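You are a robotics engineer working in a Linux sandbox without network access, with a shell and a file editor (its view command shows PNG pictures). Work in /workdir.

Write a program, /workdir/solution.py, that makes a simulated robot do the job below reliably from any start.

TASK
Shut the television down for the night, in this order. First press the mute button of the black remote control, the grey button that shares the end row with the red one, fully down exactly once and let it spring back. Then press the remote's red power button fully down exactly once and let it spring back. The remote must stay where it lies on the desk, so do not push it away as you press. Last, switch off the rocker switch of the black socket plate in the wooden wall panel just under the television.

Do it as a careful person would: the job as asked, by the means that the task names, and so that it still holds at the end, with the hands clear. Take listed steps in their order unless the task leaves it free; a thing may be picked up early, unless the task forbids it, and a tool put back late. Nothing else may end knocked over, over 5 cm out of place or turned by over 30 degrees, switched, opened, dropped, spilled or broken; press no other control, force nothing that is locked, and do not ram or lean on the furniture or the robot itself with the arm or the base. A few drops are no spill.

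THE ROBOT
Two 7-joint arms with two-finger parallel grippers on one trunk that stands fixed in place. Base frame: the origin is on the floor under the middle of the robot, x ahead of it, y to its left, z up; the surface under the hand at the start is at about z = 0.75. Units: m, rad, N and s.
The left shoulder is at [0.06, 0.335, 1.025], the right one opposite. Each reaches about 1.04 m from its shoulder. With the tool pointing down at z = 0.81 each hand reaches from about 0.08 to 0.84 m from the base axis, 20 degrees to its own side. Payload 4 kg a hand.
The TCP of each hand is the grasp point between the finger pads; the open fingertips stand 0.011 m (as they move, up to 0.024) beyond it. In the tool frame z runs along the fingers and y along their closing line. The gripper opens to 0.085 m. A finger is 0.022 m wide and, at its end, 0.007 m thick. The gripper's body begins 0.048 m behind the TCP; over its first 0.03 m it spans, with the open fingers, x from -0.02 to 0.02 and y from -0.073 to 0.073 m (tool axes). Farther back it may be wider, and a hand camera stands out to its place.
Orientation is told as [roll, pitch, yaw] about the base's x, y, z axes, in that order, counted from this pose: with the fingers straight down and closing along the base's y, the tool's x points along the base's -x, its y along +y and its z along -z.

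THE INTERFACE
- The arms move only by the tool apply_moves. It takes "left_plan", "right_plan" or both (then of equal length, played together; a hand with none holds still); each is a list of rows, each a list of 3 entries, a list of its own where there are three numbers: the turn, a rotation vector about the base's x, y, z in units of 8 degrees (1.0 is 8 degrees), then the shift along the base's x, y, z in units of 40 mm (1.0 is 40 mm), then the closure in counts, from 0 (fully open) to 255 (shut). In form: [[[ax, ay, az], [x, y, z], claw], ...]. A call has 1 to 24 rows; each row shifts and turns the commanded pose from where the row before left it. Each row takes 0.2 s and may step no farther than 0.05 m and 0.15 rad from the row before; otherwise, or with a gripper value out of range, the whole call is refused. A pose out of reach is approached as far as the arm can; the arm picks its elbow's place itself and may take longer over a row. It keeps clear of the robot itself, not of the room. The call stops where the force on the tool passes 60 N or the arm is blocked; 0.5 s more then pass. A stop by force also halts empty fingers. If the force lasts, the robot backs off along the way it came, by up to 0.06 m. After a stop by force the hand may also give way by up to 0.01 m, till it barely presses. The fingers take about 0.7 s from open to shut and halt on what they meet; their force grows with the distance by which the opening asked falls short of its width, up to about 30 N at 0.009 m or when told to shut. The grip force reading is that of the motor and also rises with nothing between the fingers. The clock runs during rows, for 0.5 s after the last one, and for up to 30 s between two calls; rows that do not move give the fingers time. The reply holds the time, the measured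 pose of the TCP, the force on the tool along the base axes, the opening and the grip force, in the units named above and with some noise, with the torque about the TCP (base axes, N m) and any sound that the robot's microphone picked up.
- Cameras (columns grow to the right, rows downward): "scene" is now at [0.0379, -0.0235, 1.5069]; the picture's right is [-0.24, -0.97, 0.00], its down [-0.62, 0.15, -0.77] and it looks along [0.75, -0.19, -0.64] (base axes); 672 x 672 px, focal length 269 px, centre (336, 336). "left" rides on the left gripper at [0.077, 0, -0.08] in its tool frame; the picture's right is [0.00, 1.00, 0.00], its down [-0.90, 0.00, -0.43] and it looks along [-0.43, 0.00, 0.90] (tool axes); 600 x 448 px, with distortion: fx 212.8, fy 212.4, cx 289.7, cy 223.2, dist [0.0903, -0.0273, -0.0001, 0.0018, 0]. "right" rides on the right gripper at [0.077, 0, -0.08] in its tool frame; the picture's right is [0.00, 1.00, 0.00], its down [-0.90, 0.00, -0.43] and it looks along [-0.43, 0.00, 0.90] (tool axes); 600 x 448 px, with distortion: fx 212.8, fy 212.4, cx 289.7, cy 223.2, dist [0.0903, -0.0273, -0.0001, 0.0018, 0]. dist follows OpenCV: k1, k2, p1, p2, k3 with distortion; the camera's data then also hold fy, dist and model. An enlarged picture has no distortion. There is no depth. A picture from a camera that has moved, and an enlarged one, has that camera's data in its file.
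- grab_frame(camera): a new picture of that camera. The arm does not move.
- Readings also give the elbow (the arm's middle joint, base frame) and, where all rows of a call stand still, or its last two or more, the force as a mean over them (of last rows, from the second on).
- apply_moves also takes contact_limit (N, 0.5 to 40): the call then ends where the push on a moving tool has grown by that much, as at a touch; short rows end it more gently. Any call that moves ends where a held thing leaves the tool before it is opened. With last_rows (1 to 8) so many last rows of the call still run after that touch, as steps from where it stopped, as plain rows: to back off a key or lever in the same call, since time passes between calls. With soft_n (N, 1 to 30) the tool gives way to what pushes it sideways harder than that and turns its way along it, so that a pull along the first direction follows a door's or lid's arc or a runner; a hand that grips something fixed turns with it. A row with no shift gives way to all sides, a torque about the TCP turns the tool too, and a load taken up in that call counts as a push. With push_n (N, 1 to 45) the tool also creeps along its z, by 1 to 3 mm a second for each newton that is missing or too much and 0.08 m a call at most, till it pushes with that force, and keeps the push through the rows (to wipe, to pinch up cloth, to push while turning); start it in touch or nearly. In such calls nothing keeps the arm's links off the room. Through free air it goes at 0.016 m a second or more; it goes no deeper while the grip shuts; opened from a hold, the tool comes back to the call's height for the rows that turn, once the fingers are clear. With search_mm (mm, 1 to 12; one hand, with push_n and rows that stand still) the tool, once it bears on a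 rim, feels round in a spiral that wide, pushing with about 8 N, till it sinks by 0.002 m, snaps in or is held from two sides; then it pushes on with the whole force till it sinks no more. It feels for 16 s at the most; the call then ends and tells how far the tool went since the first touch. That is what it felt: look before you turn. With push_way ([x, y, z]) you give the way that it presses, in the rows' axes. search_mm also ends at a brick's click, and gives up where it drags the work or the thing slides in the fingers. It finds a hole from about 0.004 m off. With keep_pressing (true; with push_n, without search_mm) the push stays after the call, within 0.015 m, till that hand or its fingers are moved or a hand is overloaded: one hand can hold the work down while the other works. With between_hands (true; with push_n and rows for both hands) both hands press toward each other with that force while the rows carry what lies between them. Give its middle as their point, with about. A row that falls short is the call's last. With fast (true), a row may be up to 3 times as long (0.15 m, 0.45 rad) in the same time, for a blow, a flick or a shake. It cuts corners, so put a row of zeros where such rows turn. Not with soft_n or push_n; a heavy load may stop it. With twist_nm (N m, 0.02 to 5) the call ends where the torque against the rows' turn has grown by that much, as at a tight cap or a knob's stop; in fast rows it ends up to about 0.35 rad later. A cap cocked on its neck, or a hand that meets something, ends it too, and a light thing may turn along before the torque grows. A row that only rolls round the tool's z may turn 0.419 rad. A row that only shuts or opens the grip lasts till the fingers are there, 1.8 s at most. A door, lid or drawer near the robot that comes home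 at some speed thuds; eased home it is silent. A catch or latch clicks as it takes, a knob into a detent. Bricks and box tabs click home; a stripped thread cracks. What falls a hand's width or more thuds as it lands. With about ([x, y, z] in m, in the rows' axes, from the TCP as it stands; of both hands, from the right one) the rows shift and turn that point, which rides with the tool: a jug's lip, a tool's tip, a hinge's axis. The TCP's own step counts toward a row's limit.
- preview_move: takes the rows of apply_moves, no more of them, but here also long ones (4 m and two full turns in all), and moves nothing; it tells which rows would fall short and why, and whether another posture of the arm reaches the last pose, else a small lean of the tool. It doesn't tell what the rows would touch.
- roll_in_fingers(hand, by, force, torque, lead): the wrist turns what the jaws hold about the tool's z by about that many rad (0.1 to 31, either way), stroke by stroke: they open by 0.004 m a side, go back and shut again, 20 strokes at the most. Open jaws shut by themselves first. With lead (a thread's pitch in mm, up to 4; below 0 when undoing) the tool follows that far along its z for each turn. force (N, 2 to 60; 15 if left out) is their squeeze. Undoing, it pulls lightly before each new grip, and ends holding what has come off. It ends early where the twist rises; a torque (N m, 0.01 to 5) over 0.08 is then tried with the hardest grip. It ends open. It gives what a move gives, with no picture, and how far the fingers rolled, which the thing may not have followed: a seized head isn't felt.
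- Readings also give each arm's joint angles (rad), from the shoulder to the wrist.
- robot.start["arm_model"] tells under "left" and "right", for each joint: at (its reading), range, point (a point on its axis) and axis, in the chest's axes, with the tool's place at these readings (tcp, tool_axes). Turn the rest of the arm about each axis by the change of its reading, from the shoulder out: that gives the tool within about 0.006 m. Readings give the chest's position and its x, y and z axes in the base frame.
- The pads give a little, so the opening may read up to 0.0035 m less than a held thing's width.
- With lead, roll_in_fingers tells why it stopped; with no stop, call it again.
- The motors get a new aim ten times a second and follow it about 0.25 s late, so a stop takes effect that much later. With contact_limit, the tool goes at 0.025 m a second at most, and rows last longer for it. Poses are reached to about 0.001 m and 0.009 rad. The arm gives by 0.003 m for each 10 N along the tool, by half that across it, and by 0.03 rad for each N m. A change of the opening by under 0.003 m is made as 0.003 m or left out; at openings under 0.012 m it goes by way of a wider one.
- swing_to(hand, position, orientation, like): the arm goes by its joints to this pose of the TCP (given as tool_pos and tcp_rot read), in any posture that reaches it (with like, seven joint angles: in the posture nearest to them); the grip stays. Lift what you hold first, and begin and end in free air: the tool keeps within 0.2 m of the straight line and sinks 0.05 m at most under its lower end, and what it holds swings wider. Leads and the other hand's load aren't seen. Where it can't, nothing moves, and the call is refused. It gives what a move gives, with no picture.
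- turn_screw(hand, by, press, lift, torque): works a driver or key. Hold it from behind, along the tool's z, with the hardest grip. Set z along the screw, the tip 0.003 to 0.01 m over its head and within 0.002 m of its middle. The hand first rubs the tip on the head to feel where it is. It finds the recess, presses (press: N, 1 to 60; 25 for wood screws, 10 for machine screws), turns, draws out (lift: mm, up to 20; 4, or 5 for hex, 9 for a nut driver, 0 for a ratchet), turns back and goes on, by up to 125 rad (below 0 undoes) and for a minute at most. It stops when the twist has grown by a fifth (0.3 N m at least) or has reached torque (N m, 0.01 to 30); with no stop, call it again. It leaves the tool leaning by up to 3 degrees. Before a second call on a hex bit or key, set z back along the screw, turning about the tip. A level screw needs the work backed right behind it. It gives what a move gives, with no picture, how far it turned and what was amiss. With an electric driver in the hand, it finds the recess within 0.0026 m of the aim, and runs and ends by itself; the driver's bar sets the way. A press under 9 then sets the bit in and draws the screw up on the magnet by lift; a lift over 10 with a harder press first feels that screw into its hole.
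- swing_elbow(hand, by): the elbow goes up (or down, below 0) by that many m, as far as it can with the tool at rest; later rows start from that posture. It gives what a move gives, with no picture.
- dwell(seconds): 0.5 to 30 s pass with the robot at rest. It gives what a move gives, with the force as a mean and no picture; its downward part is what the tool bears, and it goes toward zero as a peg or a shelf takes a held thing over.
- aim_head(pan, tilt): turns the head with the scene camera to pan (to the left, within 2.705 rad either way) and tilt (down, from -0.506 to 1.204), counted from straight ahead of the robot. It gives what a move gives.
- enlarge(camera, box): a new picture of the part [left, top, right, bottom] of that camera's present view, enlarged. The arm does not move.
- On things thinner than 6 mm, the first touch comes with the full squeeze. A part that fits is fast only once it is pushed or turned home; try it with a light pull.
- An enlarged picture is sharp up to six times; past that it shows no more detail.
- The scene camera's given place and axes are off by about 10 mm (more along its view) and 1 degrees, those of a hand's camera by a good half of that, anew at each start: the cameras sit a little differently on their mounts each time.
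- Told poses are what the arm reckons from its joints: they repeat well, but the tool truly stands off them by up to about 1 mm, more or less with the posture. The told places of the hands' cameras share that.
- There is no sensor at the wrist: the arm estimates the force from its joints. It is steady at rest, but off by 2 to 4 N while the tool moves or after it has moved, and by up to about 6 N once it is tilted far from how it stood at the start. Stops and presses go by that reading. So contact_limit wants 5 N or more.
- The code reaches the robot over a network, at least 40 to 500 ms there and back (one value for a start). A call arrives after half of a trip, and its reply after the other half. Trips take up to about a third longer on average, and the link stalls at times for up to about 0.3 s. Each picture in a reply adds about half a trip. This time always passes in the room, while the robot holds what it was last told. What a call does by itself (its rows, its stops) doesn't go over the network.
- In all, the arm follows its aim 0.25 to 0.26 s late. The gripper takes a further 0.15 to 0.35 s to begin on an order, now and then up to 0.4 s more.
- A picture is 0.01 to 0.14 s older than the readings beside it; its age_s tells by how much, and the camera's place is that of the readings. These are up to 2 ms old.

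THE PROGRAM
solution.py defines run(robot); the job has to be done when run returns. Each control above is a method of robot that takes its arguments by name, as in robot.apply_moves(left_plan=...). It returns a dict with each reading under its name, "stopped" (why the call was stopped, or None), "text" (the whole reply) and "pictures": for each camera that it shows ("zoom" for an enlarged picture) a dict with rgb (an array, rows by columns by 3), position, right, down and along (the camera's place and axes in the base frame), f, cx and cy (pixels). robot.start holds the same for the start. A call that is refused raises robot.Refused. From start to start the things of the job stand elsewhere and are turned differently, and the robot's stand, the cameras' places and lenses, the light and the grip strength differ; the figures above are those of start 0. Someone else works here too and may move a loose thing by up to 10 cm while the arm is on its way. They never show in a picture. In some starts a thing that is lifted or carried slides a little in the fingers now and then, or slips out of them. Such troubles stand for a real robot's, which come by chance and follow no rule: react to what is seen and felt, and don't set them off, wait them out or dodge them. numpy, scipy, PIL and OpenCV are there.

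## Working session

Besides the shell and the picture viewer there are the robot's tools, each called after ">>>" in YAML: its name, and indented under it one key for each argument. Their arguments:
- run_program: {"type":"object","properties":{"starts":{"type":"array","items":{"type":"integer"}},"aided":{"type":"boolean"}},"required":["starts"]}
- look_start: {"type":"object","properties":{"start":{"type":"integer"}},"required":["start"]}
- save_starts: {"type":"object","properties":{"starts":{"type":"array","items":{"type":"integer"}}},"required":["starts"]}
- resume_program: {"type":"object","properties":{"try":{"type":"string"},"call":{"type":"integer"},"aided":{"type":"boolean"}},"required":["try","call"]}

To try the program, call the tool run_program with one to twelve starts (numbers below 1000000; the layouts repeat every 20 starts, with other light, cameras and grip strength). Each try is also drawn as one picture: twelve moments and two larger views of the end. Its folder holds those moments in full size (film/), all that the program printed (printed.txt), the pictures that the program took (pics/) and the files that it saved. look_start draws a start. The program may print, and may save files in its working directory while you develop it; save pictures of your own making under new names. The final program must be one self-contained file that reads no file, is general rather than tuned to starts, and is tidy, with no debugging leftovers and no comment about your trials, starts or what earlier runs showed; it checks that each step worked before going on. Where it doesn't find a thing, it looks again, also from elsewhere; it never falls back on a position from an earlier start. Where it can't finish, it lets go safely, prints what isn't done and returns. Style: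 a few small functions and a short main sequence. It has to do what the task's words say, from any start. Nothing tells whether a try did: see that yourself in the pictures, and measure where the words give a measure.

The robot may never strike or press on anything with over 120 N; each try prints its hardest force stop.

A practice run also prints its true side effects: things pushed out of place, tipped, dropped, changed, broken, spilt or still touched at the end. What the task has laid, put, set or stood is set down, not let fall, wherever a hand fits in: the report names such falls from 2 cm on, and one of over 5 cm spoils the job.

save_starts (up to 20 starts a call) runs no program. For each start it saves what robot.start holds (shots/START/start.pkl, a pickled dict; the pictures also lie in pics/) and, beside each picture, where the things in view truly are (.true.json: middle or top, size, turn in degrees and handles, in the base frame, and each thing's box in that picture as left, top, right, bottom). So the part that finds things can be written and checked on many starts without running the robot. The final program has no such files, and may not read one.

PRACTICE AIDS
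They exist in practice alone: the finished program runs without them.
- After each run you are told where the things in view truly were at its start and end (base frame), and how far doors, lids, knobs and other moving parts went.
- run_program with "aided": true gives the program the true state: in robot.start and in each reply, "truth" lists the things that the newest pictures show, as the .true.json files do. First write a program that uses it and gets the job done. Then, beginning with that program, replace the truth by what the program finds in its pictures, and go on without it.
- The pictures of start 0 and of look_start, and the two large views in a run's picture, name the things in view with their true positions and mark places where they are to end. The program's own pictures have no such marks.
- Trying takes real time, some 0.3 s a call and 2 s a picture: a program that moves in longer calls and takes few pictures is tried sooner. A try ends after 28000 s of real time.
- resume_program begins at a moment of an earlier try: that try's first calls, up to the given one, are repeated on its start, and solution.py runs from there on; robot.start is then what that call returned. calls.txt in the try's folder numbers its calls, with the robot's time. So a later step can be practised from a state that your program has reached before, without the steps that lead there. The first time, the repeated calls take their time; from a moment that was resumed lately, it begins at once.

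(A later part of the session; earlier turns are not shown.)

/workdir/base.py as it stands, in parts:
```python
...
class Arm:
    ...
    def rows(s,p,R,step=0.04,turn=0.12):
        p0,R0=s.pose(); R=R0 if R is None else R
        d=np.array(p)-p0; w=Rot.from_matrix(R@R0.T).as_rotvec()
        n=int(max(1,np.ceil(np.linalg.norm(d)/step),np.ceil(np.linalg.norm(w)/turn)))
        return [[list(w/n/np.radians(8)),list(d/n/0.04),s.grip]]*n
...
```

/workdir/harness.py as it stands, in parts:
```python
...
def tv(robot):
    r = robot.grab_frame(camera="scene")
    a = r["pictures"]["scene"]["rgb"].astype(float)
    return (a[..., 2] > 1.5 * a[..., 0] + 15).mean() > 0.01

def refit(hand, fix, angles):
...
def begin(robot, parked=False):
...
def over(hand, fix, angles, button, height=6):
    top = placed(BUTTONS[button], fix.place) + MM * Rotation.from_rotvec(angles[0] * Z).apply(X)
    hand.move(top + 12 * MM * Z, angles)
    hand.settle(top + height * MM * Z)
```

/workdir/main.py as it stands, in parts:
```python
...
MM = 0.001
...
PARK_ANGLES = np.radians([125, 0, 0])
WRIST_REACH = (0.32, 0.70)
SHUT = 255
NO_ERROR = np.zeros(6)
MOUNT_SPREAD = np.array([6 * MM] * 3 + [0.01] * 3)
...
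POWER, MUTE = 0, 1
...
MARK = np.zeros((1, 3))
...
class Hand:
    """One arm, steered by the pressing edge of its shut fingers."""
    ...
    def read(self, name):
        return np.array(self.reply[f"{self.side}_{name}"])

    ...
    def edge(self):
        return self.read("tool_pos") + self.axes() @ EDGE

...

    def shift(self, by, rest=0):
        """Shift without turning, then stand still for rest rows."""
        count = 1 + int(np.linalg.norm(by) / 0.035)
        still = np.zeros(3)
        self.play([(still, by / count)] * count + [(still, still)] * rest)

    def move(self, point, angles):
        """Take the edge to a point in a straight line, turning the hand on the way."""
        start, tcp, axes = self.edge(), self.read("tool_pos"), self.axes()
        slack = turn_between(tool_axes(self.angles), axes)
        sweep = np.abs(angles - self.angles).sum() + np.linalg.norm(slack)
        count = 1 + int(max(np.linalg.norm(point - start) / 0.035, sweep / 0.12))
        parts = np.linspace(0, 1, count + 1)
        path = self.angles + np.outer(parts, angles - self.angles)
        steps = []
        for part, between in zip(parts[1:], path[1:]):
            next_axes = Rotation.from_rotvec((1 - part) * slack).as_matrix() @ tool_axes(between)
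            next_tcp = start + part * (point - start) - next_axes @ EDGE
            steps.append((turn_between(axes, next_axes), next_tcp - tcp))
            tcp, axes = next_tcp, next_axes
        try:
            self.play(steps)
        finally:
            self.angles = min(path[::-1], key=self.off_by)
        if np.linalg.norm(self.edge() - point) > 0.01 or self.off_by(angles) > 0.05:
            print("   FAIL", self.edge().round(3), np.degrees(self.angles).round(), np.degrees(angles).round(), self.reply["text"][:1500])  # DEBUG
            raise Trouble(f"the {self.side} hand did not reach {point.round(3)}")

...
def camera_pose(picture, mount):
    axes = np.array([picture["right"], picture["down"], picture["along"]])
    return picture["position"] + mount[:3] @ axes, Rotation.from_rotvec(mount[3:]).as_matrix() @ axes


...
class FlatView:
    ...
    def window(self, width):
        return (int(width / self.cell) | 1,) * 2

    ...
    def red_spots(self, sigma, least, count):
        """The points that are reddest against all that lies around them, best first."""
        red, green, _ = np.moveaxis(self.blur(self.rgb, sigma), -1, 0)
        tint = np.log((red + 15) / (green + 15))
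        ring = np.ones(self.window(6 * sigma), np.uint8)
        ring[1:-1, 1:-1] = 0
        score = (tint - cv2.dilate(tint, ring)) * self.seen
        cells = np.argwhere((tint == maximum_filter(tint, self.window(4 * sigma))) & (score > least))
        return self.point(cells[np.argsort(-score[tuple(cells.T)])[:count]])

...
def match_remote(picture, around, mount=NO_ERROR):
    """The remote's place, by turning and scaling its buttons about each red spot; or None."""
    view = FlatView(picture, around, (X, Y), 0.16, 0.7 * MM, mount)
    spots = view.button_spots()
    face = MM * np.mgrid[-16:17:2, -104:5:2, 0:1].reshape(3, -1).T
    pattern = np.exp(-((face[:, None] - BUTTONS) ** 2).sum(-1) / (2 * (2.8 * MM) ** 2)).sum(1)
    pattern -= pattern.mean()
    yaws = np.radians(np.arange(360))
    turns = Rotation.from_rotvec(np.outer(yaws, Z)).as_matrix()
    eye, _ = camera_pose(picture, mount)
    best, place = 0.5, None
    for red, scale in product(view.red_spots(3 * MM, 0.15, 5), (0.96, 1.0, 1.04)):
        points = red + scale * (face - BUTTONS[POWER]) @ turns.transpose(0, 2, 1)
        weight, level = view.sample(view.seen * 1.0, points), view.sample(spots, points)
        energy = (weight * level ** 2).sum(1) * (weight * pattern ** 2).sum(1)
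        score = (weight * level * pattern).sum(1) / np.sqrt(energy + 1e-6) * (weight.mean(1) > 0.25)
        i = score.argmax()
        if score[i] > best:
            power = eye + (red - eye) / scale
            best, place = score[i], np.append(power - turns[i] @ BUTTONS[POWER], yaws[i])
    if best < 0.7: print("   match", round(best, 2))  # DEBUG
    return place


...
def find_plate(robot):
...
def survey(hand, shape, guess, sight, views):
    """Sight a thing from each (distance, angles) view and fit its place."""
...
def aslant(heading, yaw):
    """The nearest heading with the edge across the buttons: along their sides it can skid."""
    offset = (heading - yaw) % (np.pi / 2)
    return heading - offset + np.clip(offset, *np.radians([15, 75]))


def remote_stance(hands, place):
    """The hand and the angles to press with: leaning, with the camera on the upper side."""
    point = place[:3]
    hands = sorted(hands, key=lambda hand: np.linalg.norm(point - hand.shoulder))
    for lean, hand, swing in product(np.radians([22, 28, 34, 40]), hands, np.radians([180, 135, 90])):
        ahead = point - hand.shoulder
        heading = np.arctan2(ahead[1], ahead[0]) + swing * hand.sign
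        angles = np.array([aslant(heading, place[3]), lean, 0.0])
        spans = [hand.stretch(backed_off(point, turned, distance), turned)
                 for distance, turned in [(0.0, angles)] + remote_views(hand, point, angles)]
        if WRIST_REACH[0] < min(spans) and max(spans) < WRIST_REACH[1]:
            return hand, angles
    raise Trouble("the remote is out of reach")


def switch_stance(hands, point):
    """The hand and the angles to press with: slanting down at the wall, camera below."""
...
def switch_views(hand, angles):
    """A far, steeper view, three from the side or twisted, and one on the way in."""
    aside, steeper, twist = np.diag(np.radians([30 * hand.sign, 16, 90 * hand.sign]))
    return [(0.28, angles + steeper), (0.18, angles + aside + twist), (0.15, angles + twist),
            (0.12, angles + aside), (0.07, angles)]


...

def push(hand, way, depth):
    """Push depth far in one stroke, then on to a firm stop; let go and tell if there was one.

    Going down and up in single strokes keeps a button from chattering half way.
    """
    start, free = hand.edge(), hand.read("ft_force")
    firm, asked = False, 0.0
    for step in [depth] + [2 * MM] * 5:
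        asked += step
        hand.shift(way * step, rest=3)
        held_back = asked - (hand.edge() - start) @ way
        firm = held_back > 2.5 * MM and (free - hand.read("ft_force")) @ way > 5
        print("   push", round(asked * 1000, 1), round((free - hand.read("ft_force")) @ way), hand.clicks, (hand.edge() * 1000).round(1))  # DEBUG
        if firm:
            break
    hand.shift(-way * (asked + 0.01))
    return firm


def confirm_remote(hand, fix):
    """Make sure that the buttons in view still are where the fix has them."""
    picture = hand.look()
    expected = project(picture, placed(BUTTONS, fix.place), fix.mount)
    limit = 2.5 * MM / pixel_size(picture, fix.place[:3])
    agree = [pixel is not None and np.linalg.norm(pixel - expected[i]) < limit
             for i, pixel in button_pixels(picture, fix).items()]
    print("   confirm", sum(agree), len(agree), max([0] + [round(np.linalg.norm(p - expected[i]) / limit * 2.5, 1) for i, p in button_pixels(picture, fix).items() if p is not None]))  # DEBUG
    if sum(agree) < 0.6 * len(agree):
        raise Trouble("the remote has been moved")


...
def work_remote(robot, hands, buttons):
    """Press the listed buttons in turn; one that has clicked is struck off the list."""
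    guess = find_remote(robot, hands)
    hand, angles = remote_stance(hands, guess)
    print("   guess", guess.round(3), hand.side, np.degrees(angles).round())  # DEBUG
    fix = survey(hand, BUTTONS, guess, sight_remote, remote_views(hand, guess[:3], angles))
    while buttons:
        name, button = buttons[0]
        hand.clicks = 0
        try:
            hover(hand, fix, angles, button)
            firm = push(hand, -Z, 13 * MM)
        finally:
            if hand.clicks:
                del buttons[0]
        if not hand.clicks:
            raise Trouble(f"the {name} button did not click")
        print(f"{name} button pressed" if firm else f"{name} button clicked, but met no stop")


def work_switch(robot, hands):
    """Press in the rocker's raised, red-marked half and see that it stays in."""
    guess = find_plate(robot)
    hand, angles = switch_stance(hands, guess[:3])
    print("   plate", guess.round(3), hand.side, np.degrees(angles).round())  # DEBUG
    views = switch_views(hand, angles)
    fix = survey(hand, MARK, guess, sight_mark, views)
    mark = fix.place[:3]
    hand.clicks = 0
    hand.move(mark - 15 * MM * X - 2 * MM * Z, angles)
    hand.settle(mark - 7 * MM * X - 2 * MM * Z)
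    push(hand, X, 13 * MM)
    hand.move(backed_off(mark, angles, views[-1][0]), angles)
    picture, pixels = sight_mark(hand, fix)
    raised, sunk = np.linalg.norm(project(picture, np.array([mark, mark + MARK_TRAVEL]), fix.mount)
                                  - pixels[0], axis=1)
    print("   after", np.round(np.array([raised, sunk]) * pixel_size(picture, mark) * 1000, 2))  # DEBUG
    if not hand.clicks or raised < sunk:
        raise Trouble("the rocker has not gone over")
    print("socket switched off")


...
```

>>> resume_program:
  try: "016_start47"
  call: 5

```text
start 47: the program ran to its end; ended at 742 s after 555 calls; force stops 3, the hardest at 60 N; side effects: none; picture: runs/022_start47/film.png
truly, at the start (base frame, m): spare socket switch middle [0.991, -0.153, 0.814], turned to 14.0 degrees (shut 0.0, open 14.0); television remote middle [0.307, -0.053, 0.759], turned -6.0 degrees; teaspoon middle [0.505, -0.35, 0.757], turned 98.0 degrees; teaspoon middle [0.55, -0.345, 0.757], turned 94.0 degrees; spray bottle middle [0.665, 0.314, 0.853], turned -165.0 degrees; mug middle [0.65, -0.285, 0.792], turned -140.0 degrees; coaster middle [0.38, -0.32, 0.753], turned -78.0 degrees; tea caddy lid middle [0.637, -0.515, 0.791], turned to -0.0 degrees (shut 0.0, open 100.0); used tea bag middle [0.495, -0.525, 0.759]; tea bag dish middle [0.495, -0.525, 0.758], turned -90.0 degrees; tea caddy middle [0.64, -0.515, 0.768], turned -90.0 degrees; mug middle [0.61, -0.145, 0.792], turned -125.0 degrees; remote number nine button middle [0.322, -0.035, 0.769], slid to -0.0 (shut 0.0, open 0.002); middle desk drawer middle [0.47, 0.148, 0.628], slid to 0.0 (shut 0.0, open 0.35); remote channel up button middle [0.318, -0.07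, 0.769], slid to -0.0 (shut 0.0, open 0.002); remote channel down button middle [0.316, -0.087, 0.769], slid to -0.0 (shut 0.0, open 0.002)
truly, at the end (base frame, m): spare socket switch middle [0.991, -0.153, 0.814], turned to 14.0 degrees (shut 0.0, open 14.0); television remote middle [0.307, -0.053, 0.759], turned -6.0 degrees; still water bottle middle [0.885, -0.32, 0.856], turned -80.0 degrees; sugar pot middle [0.775, -0.245, 0.771], turned -90.0 degrees; lid middle [0.885, -0.32, 0.96], turned -80.0 degrees; instant coffee pot middle [0.775, -0.355, 0.771], turned -90.0 degrees; sparkling water bottle middle [0.88, -0.43, 0.856], turned -110.0 degrees; mug middle [0.65, -0.285, 0.792], turned -140.0 degrees; lid middle [0.88, -0.43, 0.96], turned -110.0 degrees; mug middle [0.61, -0.145, 0.792], turned -125.0 degrees; teaspoon middle [0.55, -0.345, 0.757], turned 94.0 degrees
truly, parts that move: spare socket switch turns from 0 (shut) to 14 (open) degrees: 14 at the start, -0 to 14 on the way, 14 at the end; tea caddy lid turns from 0 (shut) to 100 (open) degrees: -0 at the start, -0 to -0 on the way, -0 at the end; remote number nine button slides from 0 (shut) to 2 (open) mm: -0 at the start, -0 to -0 on the way, -0 at the end; middle desk drawer slides from 0 (shut) to 350 (open) mm: 0 at the start, 0 to 0 on the way, 0 at the end; remote channel up button slides from 0 (shut) to 2 (open) mm: -0 at the start, -0 to -0 on the way, -0 at the end; remote channel down button slides from 0 (shut) to 2 (open) mm: -0 at the start, -0 to -0 on the way, -0 at the end; television power button slides from 0 (shut) to 2 (open) mm: -0 at the start, -0 to -0 on the way, -0 at the end
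   view 5 [1, 1, 1, 1, 1] [ 985.8 -154.   828.2   -0. ] 0.17
parallel [1 11 3.8,1.8] [1 9 3.2,1.2] [1 11 3.7,1.7] [1 8 3.4,1.1] [1 9 3.6,0.8] [1 10 3.3,2.0] [1 11 3.4,0.8] [1 9 3.3,1.1] [1 2 3.6,-0.5STOP] [1 13 3.3,1.1] [1 12 3.5,0.4] [1 9 3.4,0.6] [1 14 3.3,0.7] [1 11 3.3,1.8] [1 10 3.5,1.0] [1 9 3.6,1.4] [1 8 3.4,0.4] [1 13 3.4,0.9] [1 10 3.4,1.1] [1 12 3.5,2.0] [1 12 3.3,1.7] [1 11 3.4,1.0] [1 11 3.5,0.7] [1 10 3.5,1.4] [1 10 3.2,0.9] [1 11 3.4,1.3] [1 10 3.4,0.8] [1 13 3.3,1.5] [1 12 3.6,1.3] [1 8 3.3,1.4] [1 10 3.5,1.5] [1 11 3.3,1.2] [1 13 3.4,0.8] [1 12 3.4,2.1] [1 11 3.5,0.9] [1 12 3.4,0.8] [1 9 3.6,0.7] [1 8 3.2,1.0] [1 10 3.5,-0.0] [1 12 3.2,0.8] [1 11 3.5,0.2] [1 11 3.3,1.1] [1 11 3.4,0.3] [1 10 3.3,1.9] [1 7 3.5,0.3] [1 11 3.1,0.6] [1 10 3.7,1.5] [1 11 3.3,0.8] [1 10 3.3,1.0] [1 13 3.1,1.1]
aslant [1 10 3.4,1.4] [1 8 3.1,0.9] [1 10 3.3,2.1] [1 12 3.2,0.8] [1 11 3.3,0.7] [1 10 3.3,1.6] [1 12 3.6,0.9] [1 14 3.3,0.7] [1 10 3.3,1.2] [1 9 3.0,1.2] [1 10 3.5,0.8] [1 12 3.2,1.4] [1 13 3.6,1.1] [1 12 3.3,1.0] [1 11 3.4,1.9] [1 10 3.1,2.4] [1 -2 3.3,1.2STOP] [1 11 3.2,1.1] [1 10 3.4,1.0] [1 11 3.1,1.3] [1 3 3.4,0.2STOP] [1 11 3.3,1.7] [1 10 3.4,0.8] [1 12 3.4,2.0] [1 10 3.2,1.4] [1 12 3.2,1.0] [1 12 3.5,2.0] [1 11 3.2,1.7] [1 10 3.4,2.6] [1 11 3.2,1.0] [1 14 3.6,0.2] [1 11 3.2,1.0] [1 12 3.3,0.9] [1 9 3.2,1.0] [1 8 3.7,0.6] [1 8 3.3,1.2] [1 10 3.5,0.9] [1 9 3.3,0.5] [1 8 3.3,0.4] [1 12 3.0,1.4] [1 11 3.5,-0.0] [1 12 3.2,1.5] [1 11 3.5,1.9] [1 12 3.3,1.4] [1 11 3.4,0.7] [1 12 3.2,1.9] [1 8 3.6,1.0] [1 12 3.2,1.3] [1 11 3.7,0.8] [1 13 3.3,2.0]
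```

```bash
cd /workdir && python3 - <<'E'
s=open('main.py').read()
s=s.replace('''    def shift(self, by, rest=0):
        """Shift without turning, then stand still for rest rows."""
        count = 1 + int(np.linalg.norm(by) / 0.035)
''','''    def shift(self, by, stride=STRIDE, rest=0):
        """Shift without turning, by up to stride a row, then stand still for rest rows."""
        count = 1 + int(np.linalg.norm(by) / stride)
''')
s=s.replace("np.linalg.norm(point - start) / 0.035","np.linalg.norm(point - start) / STRIDE")
s=s.replace("SHUT = 255\n","STRIDE = 0.035\nSHUT = 255\n")
old=s[s.index('def push('):s.index('def confirm_remote(')]
new='''def push(hand, way, stride):
    """Push 13 mm in one stroke, then on to a firm stop; let go and tell if there was one."""
    start, free = hand.edge(), hand.read("ft_force")
    firm, asked = False, 0.0
    for step in [13 * MM] + [2 * MM] * 5:
        asked += step
        hand.shift(way * step, stride, rest=3)
        held_back = asked - (hand.edge() - start) @ way
        firm = held_back > 2.5 * MM and (free - hand.read("ft_force")) @ way > 5
        print("   push", round(asked * 1000, 1), round((free - hand.read("ft_force")) @ way), hand.clicks, (hand.edge() * 1000).round(1))  # DEBUG
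        if firm:
            break
    hand.shift(-way * (asked + 0.01))
    return firm


'''
s=s.replace(old,new)
s=s.replace("firm = push(hand, -Z, 13 * MM)","firm = push(hand, -Z, STRIDE)  # briskly, so that the button does not chatter")
s=s.replace("push(hand, X, 13 * MM)","push(hand, X, 2 * MM)  # slowly, as the wall does not give")
open('main.py','w').write(s)
E
cat > solution.py <<'E'
import sys
sys.path.insert(0, "/workdir")
from harness import *

def run(robot):
    hands = [Hand(robot, "left"), Hand(robot, "right")]
    for hand in hands:
        hand.angles = PARK_ANGLES * hand.sign
    guess = find_plate(robot)
    hand, angles = switch_stance(hands, guess[:3])
    fix = survey(hand, MARK, guess, sight_mark, switch_views(hand, angles))
    mark = fix.place[:3]
    log = []
    for i in range(120):
        dz = (-2, -25)[i % 2] * MM
        hand.clicks = 0
        hand.move(mark - 7 * MM * X + dz * Z, angles)
        free, tag = hand.read("ft_force"), ""
        try:
            hand.shift(X * 14 * MM, 2 * MM, rest=3)
        except Trouble:
            tag = "STOP"
        f = free - hand.read("ft_force")
        hand.shift(-X * 0.023)
        log.append(f"{f[0]:.0f}{tag}" + ("" if hand.clicks == 1 else f"c{hand.clicks}"))
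    print(*log)
E
```

```text
(no output)
```

>>> resume_program:
  try: "016_start47"
  call: 5

```text
start 47: the program ran to its end; ended at 675 s after 378 calls; force stops 0; side effects: none; picture: runs/023_start47/film.png
truly, at the start (base frame, m): spare socket switch middle [0.991, -0.153, 0.814], turned to 14.0 degrees (shut 0.0, open 14.0); television remote middle [0.307, -0.053, 0.759], turned -6.0 degrees; teaspoon middle [0.505, -0.35, 0.757], turned 98.0 degrees; teaspoon middle [0.55, -0.345, 0.757], turned 94.0 degrees; spray bottle middle [0.665, 0.314, 0.853], turned -165.0 degrees; mug middle [0.65, -0.285, 0.792], turned -140.0 degrees; coaster middle [0.38, -0.32, 0.753], turned -78.0 degrees; tea caddy lid middle [0.637, -0.515, 0.791], turned to -0.0 degrees (shut 0.0, open 100.0); used tea bag middle [0.495, -0.525, 0.759]; tea bag dish middle [0.495, -0.525, 0.758], turned -90.0 degrees; tea caddy middle [0.64, -0.515, 0.768], turned -90.0 degrees; mug middle [0.61, -0.145, 0.792], turned -125.0 degrees; remote number nine button middle [0.322, -0.035, 0.769], slid to -0.0 (shut 0.0, open 0.002); middle desk drawer middle [0.47, 0.148, 0.628], slid to 0.0 (shut 0.0, open 0.35); remote channel up button middle [0.318, -0.07, 0.769], slid to -0.0 (shut 0.0, open 0.002); remote channel down button middle [0.316, -0.087, 0.769], slid to -0.0 (shut 0.0, open 0.002)
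truly, at the end (base frame, m): spare socket switch middle [0.991, -0.153, 0.814], turned to 14.0 degrees (shut 0.0, open 14.0); television remote middle [0.307, -0.053, 0.759], turned -6.0 degrees; still water bottle middle [0.885, -0.32, 0.856], turned -80.0 degrees; sugar pot middle [0.775, -0.245, 0.771], turned -90.0 degrees; lid middle [0.885, -0.32, 0.96], turned -80.0 degrees; instant coffee pot middle [0.775, -0.355, 0.771], turned -90.0 degrees; sparkling water bottle middle [0.88, -0.43, 0.856], turned -110.0 degrees; mug middle [0.65, -0.285, 0.792], turned -140.0 degrees; lid middle [0.88, -0.43, 0.96], turned -110.0 degrees; mug middle [0.61, -0.145, 0.792], turned -125.0 degrees; teaspoon middle [0.55, -0.345, 0.757], turned 94.0 degrees
truly, parts that move: spare socket switch turns from 0 (shut) to 14 (open) degrees: 14 at the start, -0 to 14 on the way, 14 at the end; tea caddy lid turns from 0 (shut) to 100 (open) degrees: -0 at the start, -0 to -0 on the way, -0 at the end; remote number nine button slides from 0 (shut) to 2 (open) mm: -0 at the start, -0 to -0 on the way, -0 at the end; middle desk drawer slides from 0 (shut) to 350 (open) mm: 0 at the start, 0 to 0 on the way, 0 at the end; remote channel up button slides from 0 (shut) to 2 (open) mm: -0 at the start, -0 to -0 on the way, -0 at the end; remote channel down button slides from 0 (shut) to 2 (open) mm: -0 at the start, -0 to -0 on the way, -0 at the end; television power button slides from 0 (shut) to 2 (open) mm: -0 at the start, -0 to -0 on the way, -0 at the end
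   view 5 [1, 1, 1, 1, 1] [ 985.8 -154.   828.3   -0. ] 0.17
11 16 11 12 13 12 14 10 11 11 14 12 14 12 9 15 10 13 12 13 11 10 14 12 9 14 14 12 12 12 12 12 9 14 12 12 13 14 13 14 10 13 14 13 11 13 8 13 13 11 15 14 8 13 14 12 15 14 14 13 13 12 13 13 14 14 12 11 9 15 14 14 13 12 11 13 11 14 12 13 12 17 12 13 14 16 12 13 13 15 14 12 12 11 10 11 12 11 11 13 12 14 13 13 14 12 9 12 13 14 8 12 12 13 9 10 9 11 12 13
```

```bash
cd /workdir && head -8 runs/015_start44/calls.txt; cat > solution.py <<'E'
import sys
sys.path.insert(0, "/workdir")
from harness import *

def run(robot):
    hand, angles, fix = begin(robot, False)
    print(hand.side, np.degrees(angles), np.degrees(fix.place[3]))
    state = [tv(robot)]
    def toggled():
        now = tv(robot); t = now != state[0]; state[0] = now
        return t
    for rel in (15, 45):
        log, slides = "", []
        for i in range(60):
            if i % 4 == 0:
                new = refit(hand, fix, angles)
                slides.append(round(np.linalg.norm(new.place[:2] - fix.place[:2]) * 1000, 1))
                fix = new
                off = (angles[0] - fix.place[3]) % (np.pi / 2)
                angles = angles + [np.radians(rel) - off, 0, 0]
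            over(hand, fix, angles, POWER)
            hand.clicks = 0
            try:
                hand.shift(-13 * MM * Z, rest=3)
            except Trouble:
                log += "STOP"
            log += ("." if toggled() else "D")
            hand.shift(23 * MM * Z)
            log += ("U" if toggled() else "") + ("" if hand.clicks == 1 else str(hand.clicks))
        print(rel, log, [float(s) for s in slides])
E
```

```text
1 1.4 s apply_moves
2 5.8 s apply_moves
3 7.1 s apply_moves
4 12.6 s apply_moves
5 15.4 s apply_moves
6 16.7 s aim_head
7 16.9 s grab_frame
8 17.2 s enlarge
```

>>> resume_program:
  try: "015_start44"
  call: 1

```text
start 44: the program ran to its end; ended at 848 s after 920 calls; force stops 0; side effects: none; picture: runs/024_start44/film.png
truly, at the start (base frame, m): remote mute button middle [0.48, 0.031, 0.769], slid to -0.0 (shut 0.0, open 0.002); remote power button middle [0.465, 0.051, 0.769], slid to -0.0 (shut 0.0, open 0.002); spare socket switch middle [0.941, -0.203, 0.814], turned to 14.0 degrees (shut 0.0, open 14.0); television remote middle [0.423, 0.001, 0.759], turned -51.0 degrees; mug middle [0.6, -0.335, 0.792], turned -140.0 degrees; teaspoon middle [0.5, -0.395, 0.757], turned 94.0 degrees; teaspoon middle [0.455, -0.4, 0.757], turned 98.0 degrees; spray bottle middle [0.615, 0.264, 0.853], turned -165.0 degrees; mug middle [0.56, -0.195, 0.792], turned -125.0 degrees; remote number one button middle [0.451, 0.04, 0.769], slid to -0.0 (shut 0.0, open 0.002); remote number two button middle [0.459, 0.031, 0.769], slid to -0.0 (shut 0.0, open 0.002); remote number three button middle [0.467, 0.021, 0.769], slid to -0.0 (shut 0.0, open 0.002); tea caddy lid middle [0.587, -0.565, 0.791], turned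 to -0.0 degrees (shut 0.0, open 100.0); remote number four button middle [0.441, 0.032, 0.769], slid to -0.0 (shut 0.0, open 0.002); coaster middle [0.33, -0.37, 0.753], turned -78.0 degrees; remote number five button middle [0.448, 0.022, 0.769], slid to -0.0 (shut 0.0, open 0.002)
truly, at the end (base frame, m): remote mute button middle [0.469, 0.047, 0.769], slid to -0.0 (shut 0.0, open 0.002); remote power button middle [0.449, 0.062, 0.769], slid to -0.0 (shut 0.0, open 0.002); spare socket switch middle [0.941, -0.203, 0.814], turned to 14.0 degrees (shut 0.0, open 14.0); television remote middle [0.421, 0.004, 0.759], turned -37.0 degrees; remote number one button middle [0.439, 0.049, 0.769], slid to -0.0 (shut 0.0, open 0.002); remote number two button middle [0.449, 0.041, 0.769], slid to -0.0 (shut 0.0, open 0.002); remote number three button middle [0.459, 0.033, 0.769], slid to -0.0 (shut 0.0, open 0.002); remote number four button middle [0.431, 0.037, 0.769], slid to -0.0 (shut 0.0, open 0.002); remote number five button middle [0.441, 0.03, 0.769], slid to -0.0 (shut 0.0, open 0.002); remote number six button middle [0.451, 0.022, 0.769], slid to -0.0 (shut 0.0, open 0.002); remote number seven button middle [0.422, 0.026, 0.769], slid to -0.0 (shut 0.0, open 0.002); remote number eight button middle [0.432, 0.019, 0.769], slid to -0.0 (shut 0.0, open 0.002); remote number nine button middle [0.442, 0.011, 0.769], slid to -0.0 (shut 0.0, open 0.002); remote number zero button middle [0.424, 0.007, 0.769], slid to -0.0 (shut 0.0, open 0.002); remote volume up button middle [0.401, -0.002, 0.769], slid to -0.0 (shut 0.0, open 0.002); remote channel up button middle [0.421, -0.017, 0.769], slid to -0.0 (shut 0.0, open 0.002)
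truly, parts that move: remote mute button slides from 0 (shut) to 2 (open) mm: -0 at the start, -0 to -0 on the way, -0 at the end; remote power button slides from 0 (shut) to 2 (open) mm: -0 at the start, -0 to 2 on the way, -0 at the end; spare socket switch turns from 0 (shut) to 14 (open) degrees: 14 at the start, 14 to 14 on the way, 14 at the end; remote number one button slides from 0 (shut) to 2 (open) mm: -0 at the start, -0 to -0 on the way, -0 at the end; remote number two button slides from 0 (shut) to 2 (open) mm: -0 at the start, -0 to -0 on the way, -0 at the end; remote number three button slides from 0 (shut) to 2 (open) mm: -0 at the start, -0 to -0 on the way, -0 at the end; tea caddy lid turns from 0 (shut) to 100 (open) degrees: -0 at the start, -0 to -0 on the way, -0 at the end; remote number four button slides from 0 (shut) to 2 (open) mm: -0 at the start, -0 to -0 on the way, -0 at the end
   view 5 [16, 16, 16, 16, 16] [ 472.4   41.7  772.9 5381.8] 0.25
left [146.68572856  22.           0.        ] 308.3523786223548
15 .D..DDDDDDDDDDDDDDDDDDDDDDDDDDDDDDDDDDDDDDDDDDDDDDDDDDDDDDDD [0.5, 2.4, 1.0, 1.8, 1.2, 1.1, 0.4, 2.2, 0.1, 1.3, 1.1, 0.3, 1.2, 2.4, 1.8]
45 DDDDDDDDDDDDDDDDDDDDDDDDDDDDDDDDDDDDDDDDDDDDDDDDDDDDDDDDDDDD [0.5, 0.9, 2.0, 0.3, 3.3, 2.0, 2.0, 0.8, 0.4, 2.0, 2.5, 3.5, 1.9, 1.7, 1.6]
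```

```bash
cd /workdir && python3 - <<'E'
s=open('main.py').read()
s=s.replace('''    for lean, hand, swing in product(np.radians([22, 28, 34, 40]), hands, np.radians([180, 135, 90])):
        ahead = point - hand.shoulder
        heading = np.arctan2(ahead[1], ahead[0]) + swing * hand.sign
        angles = np.array([aslant(heading, place[3]), lean, 0.0])
''','''    for lean, hand, swing in product((22, 28, 34, 40), hands, (180, 135, 90)):
        ahead = point - hand.shoulder
        heading = np.arctan2(ahead[1], ahead[0]) + np.radians(swing * hand.sign)
        angles = np.array([aslant(heading, place[3]), np.radians(lean), 0.0])
''')
s=s.replace('''    return picture["position"] + mount[:3] @ axes, Rotation.from_rotvec(mount[3:]).as_matrix() @ axes
''','''    turn = Rotation.from_rotvec(mount[3:]).as_matrix()
    return picture["position"] + mount[:3] @ axes, turn @ axes
''')
s=s.replace('''        cells = np.argwhere((tint == maximum_filter(tint, self.window(4 * sigma))) & (score > least))
''','''        peaks = tint == maximum_filter(tint, self.window(4 * sigma))
        cells = np.argwhere(peaks & (score > least))
''')
s=s.replace('''        score = (weight * level * pattern).sum(1) / np.sqrt(energy + 1e-6) * (weight.mean(1) > 0.25)
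''','''        score = (weight * level * pattern).sum(1) / np.sqrt(energy + 1e-6)
        score[weight.mean(1) <= 0.25] = 0
''')
open('main.py','w').write(s)
E
sed '/# DEBUG/d' main.py > solution.py; awk 'length>100{print FILENAME": "FNR": "length}' solution.py; python3 -m pyflakes solution.py 2>&1 | head; python3 -c "import solution"; wc -l solution.py
```

```text
python3.13: No module named pyflakes
576 solution.py
```

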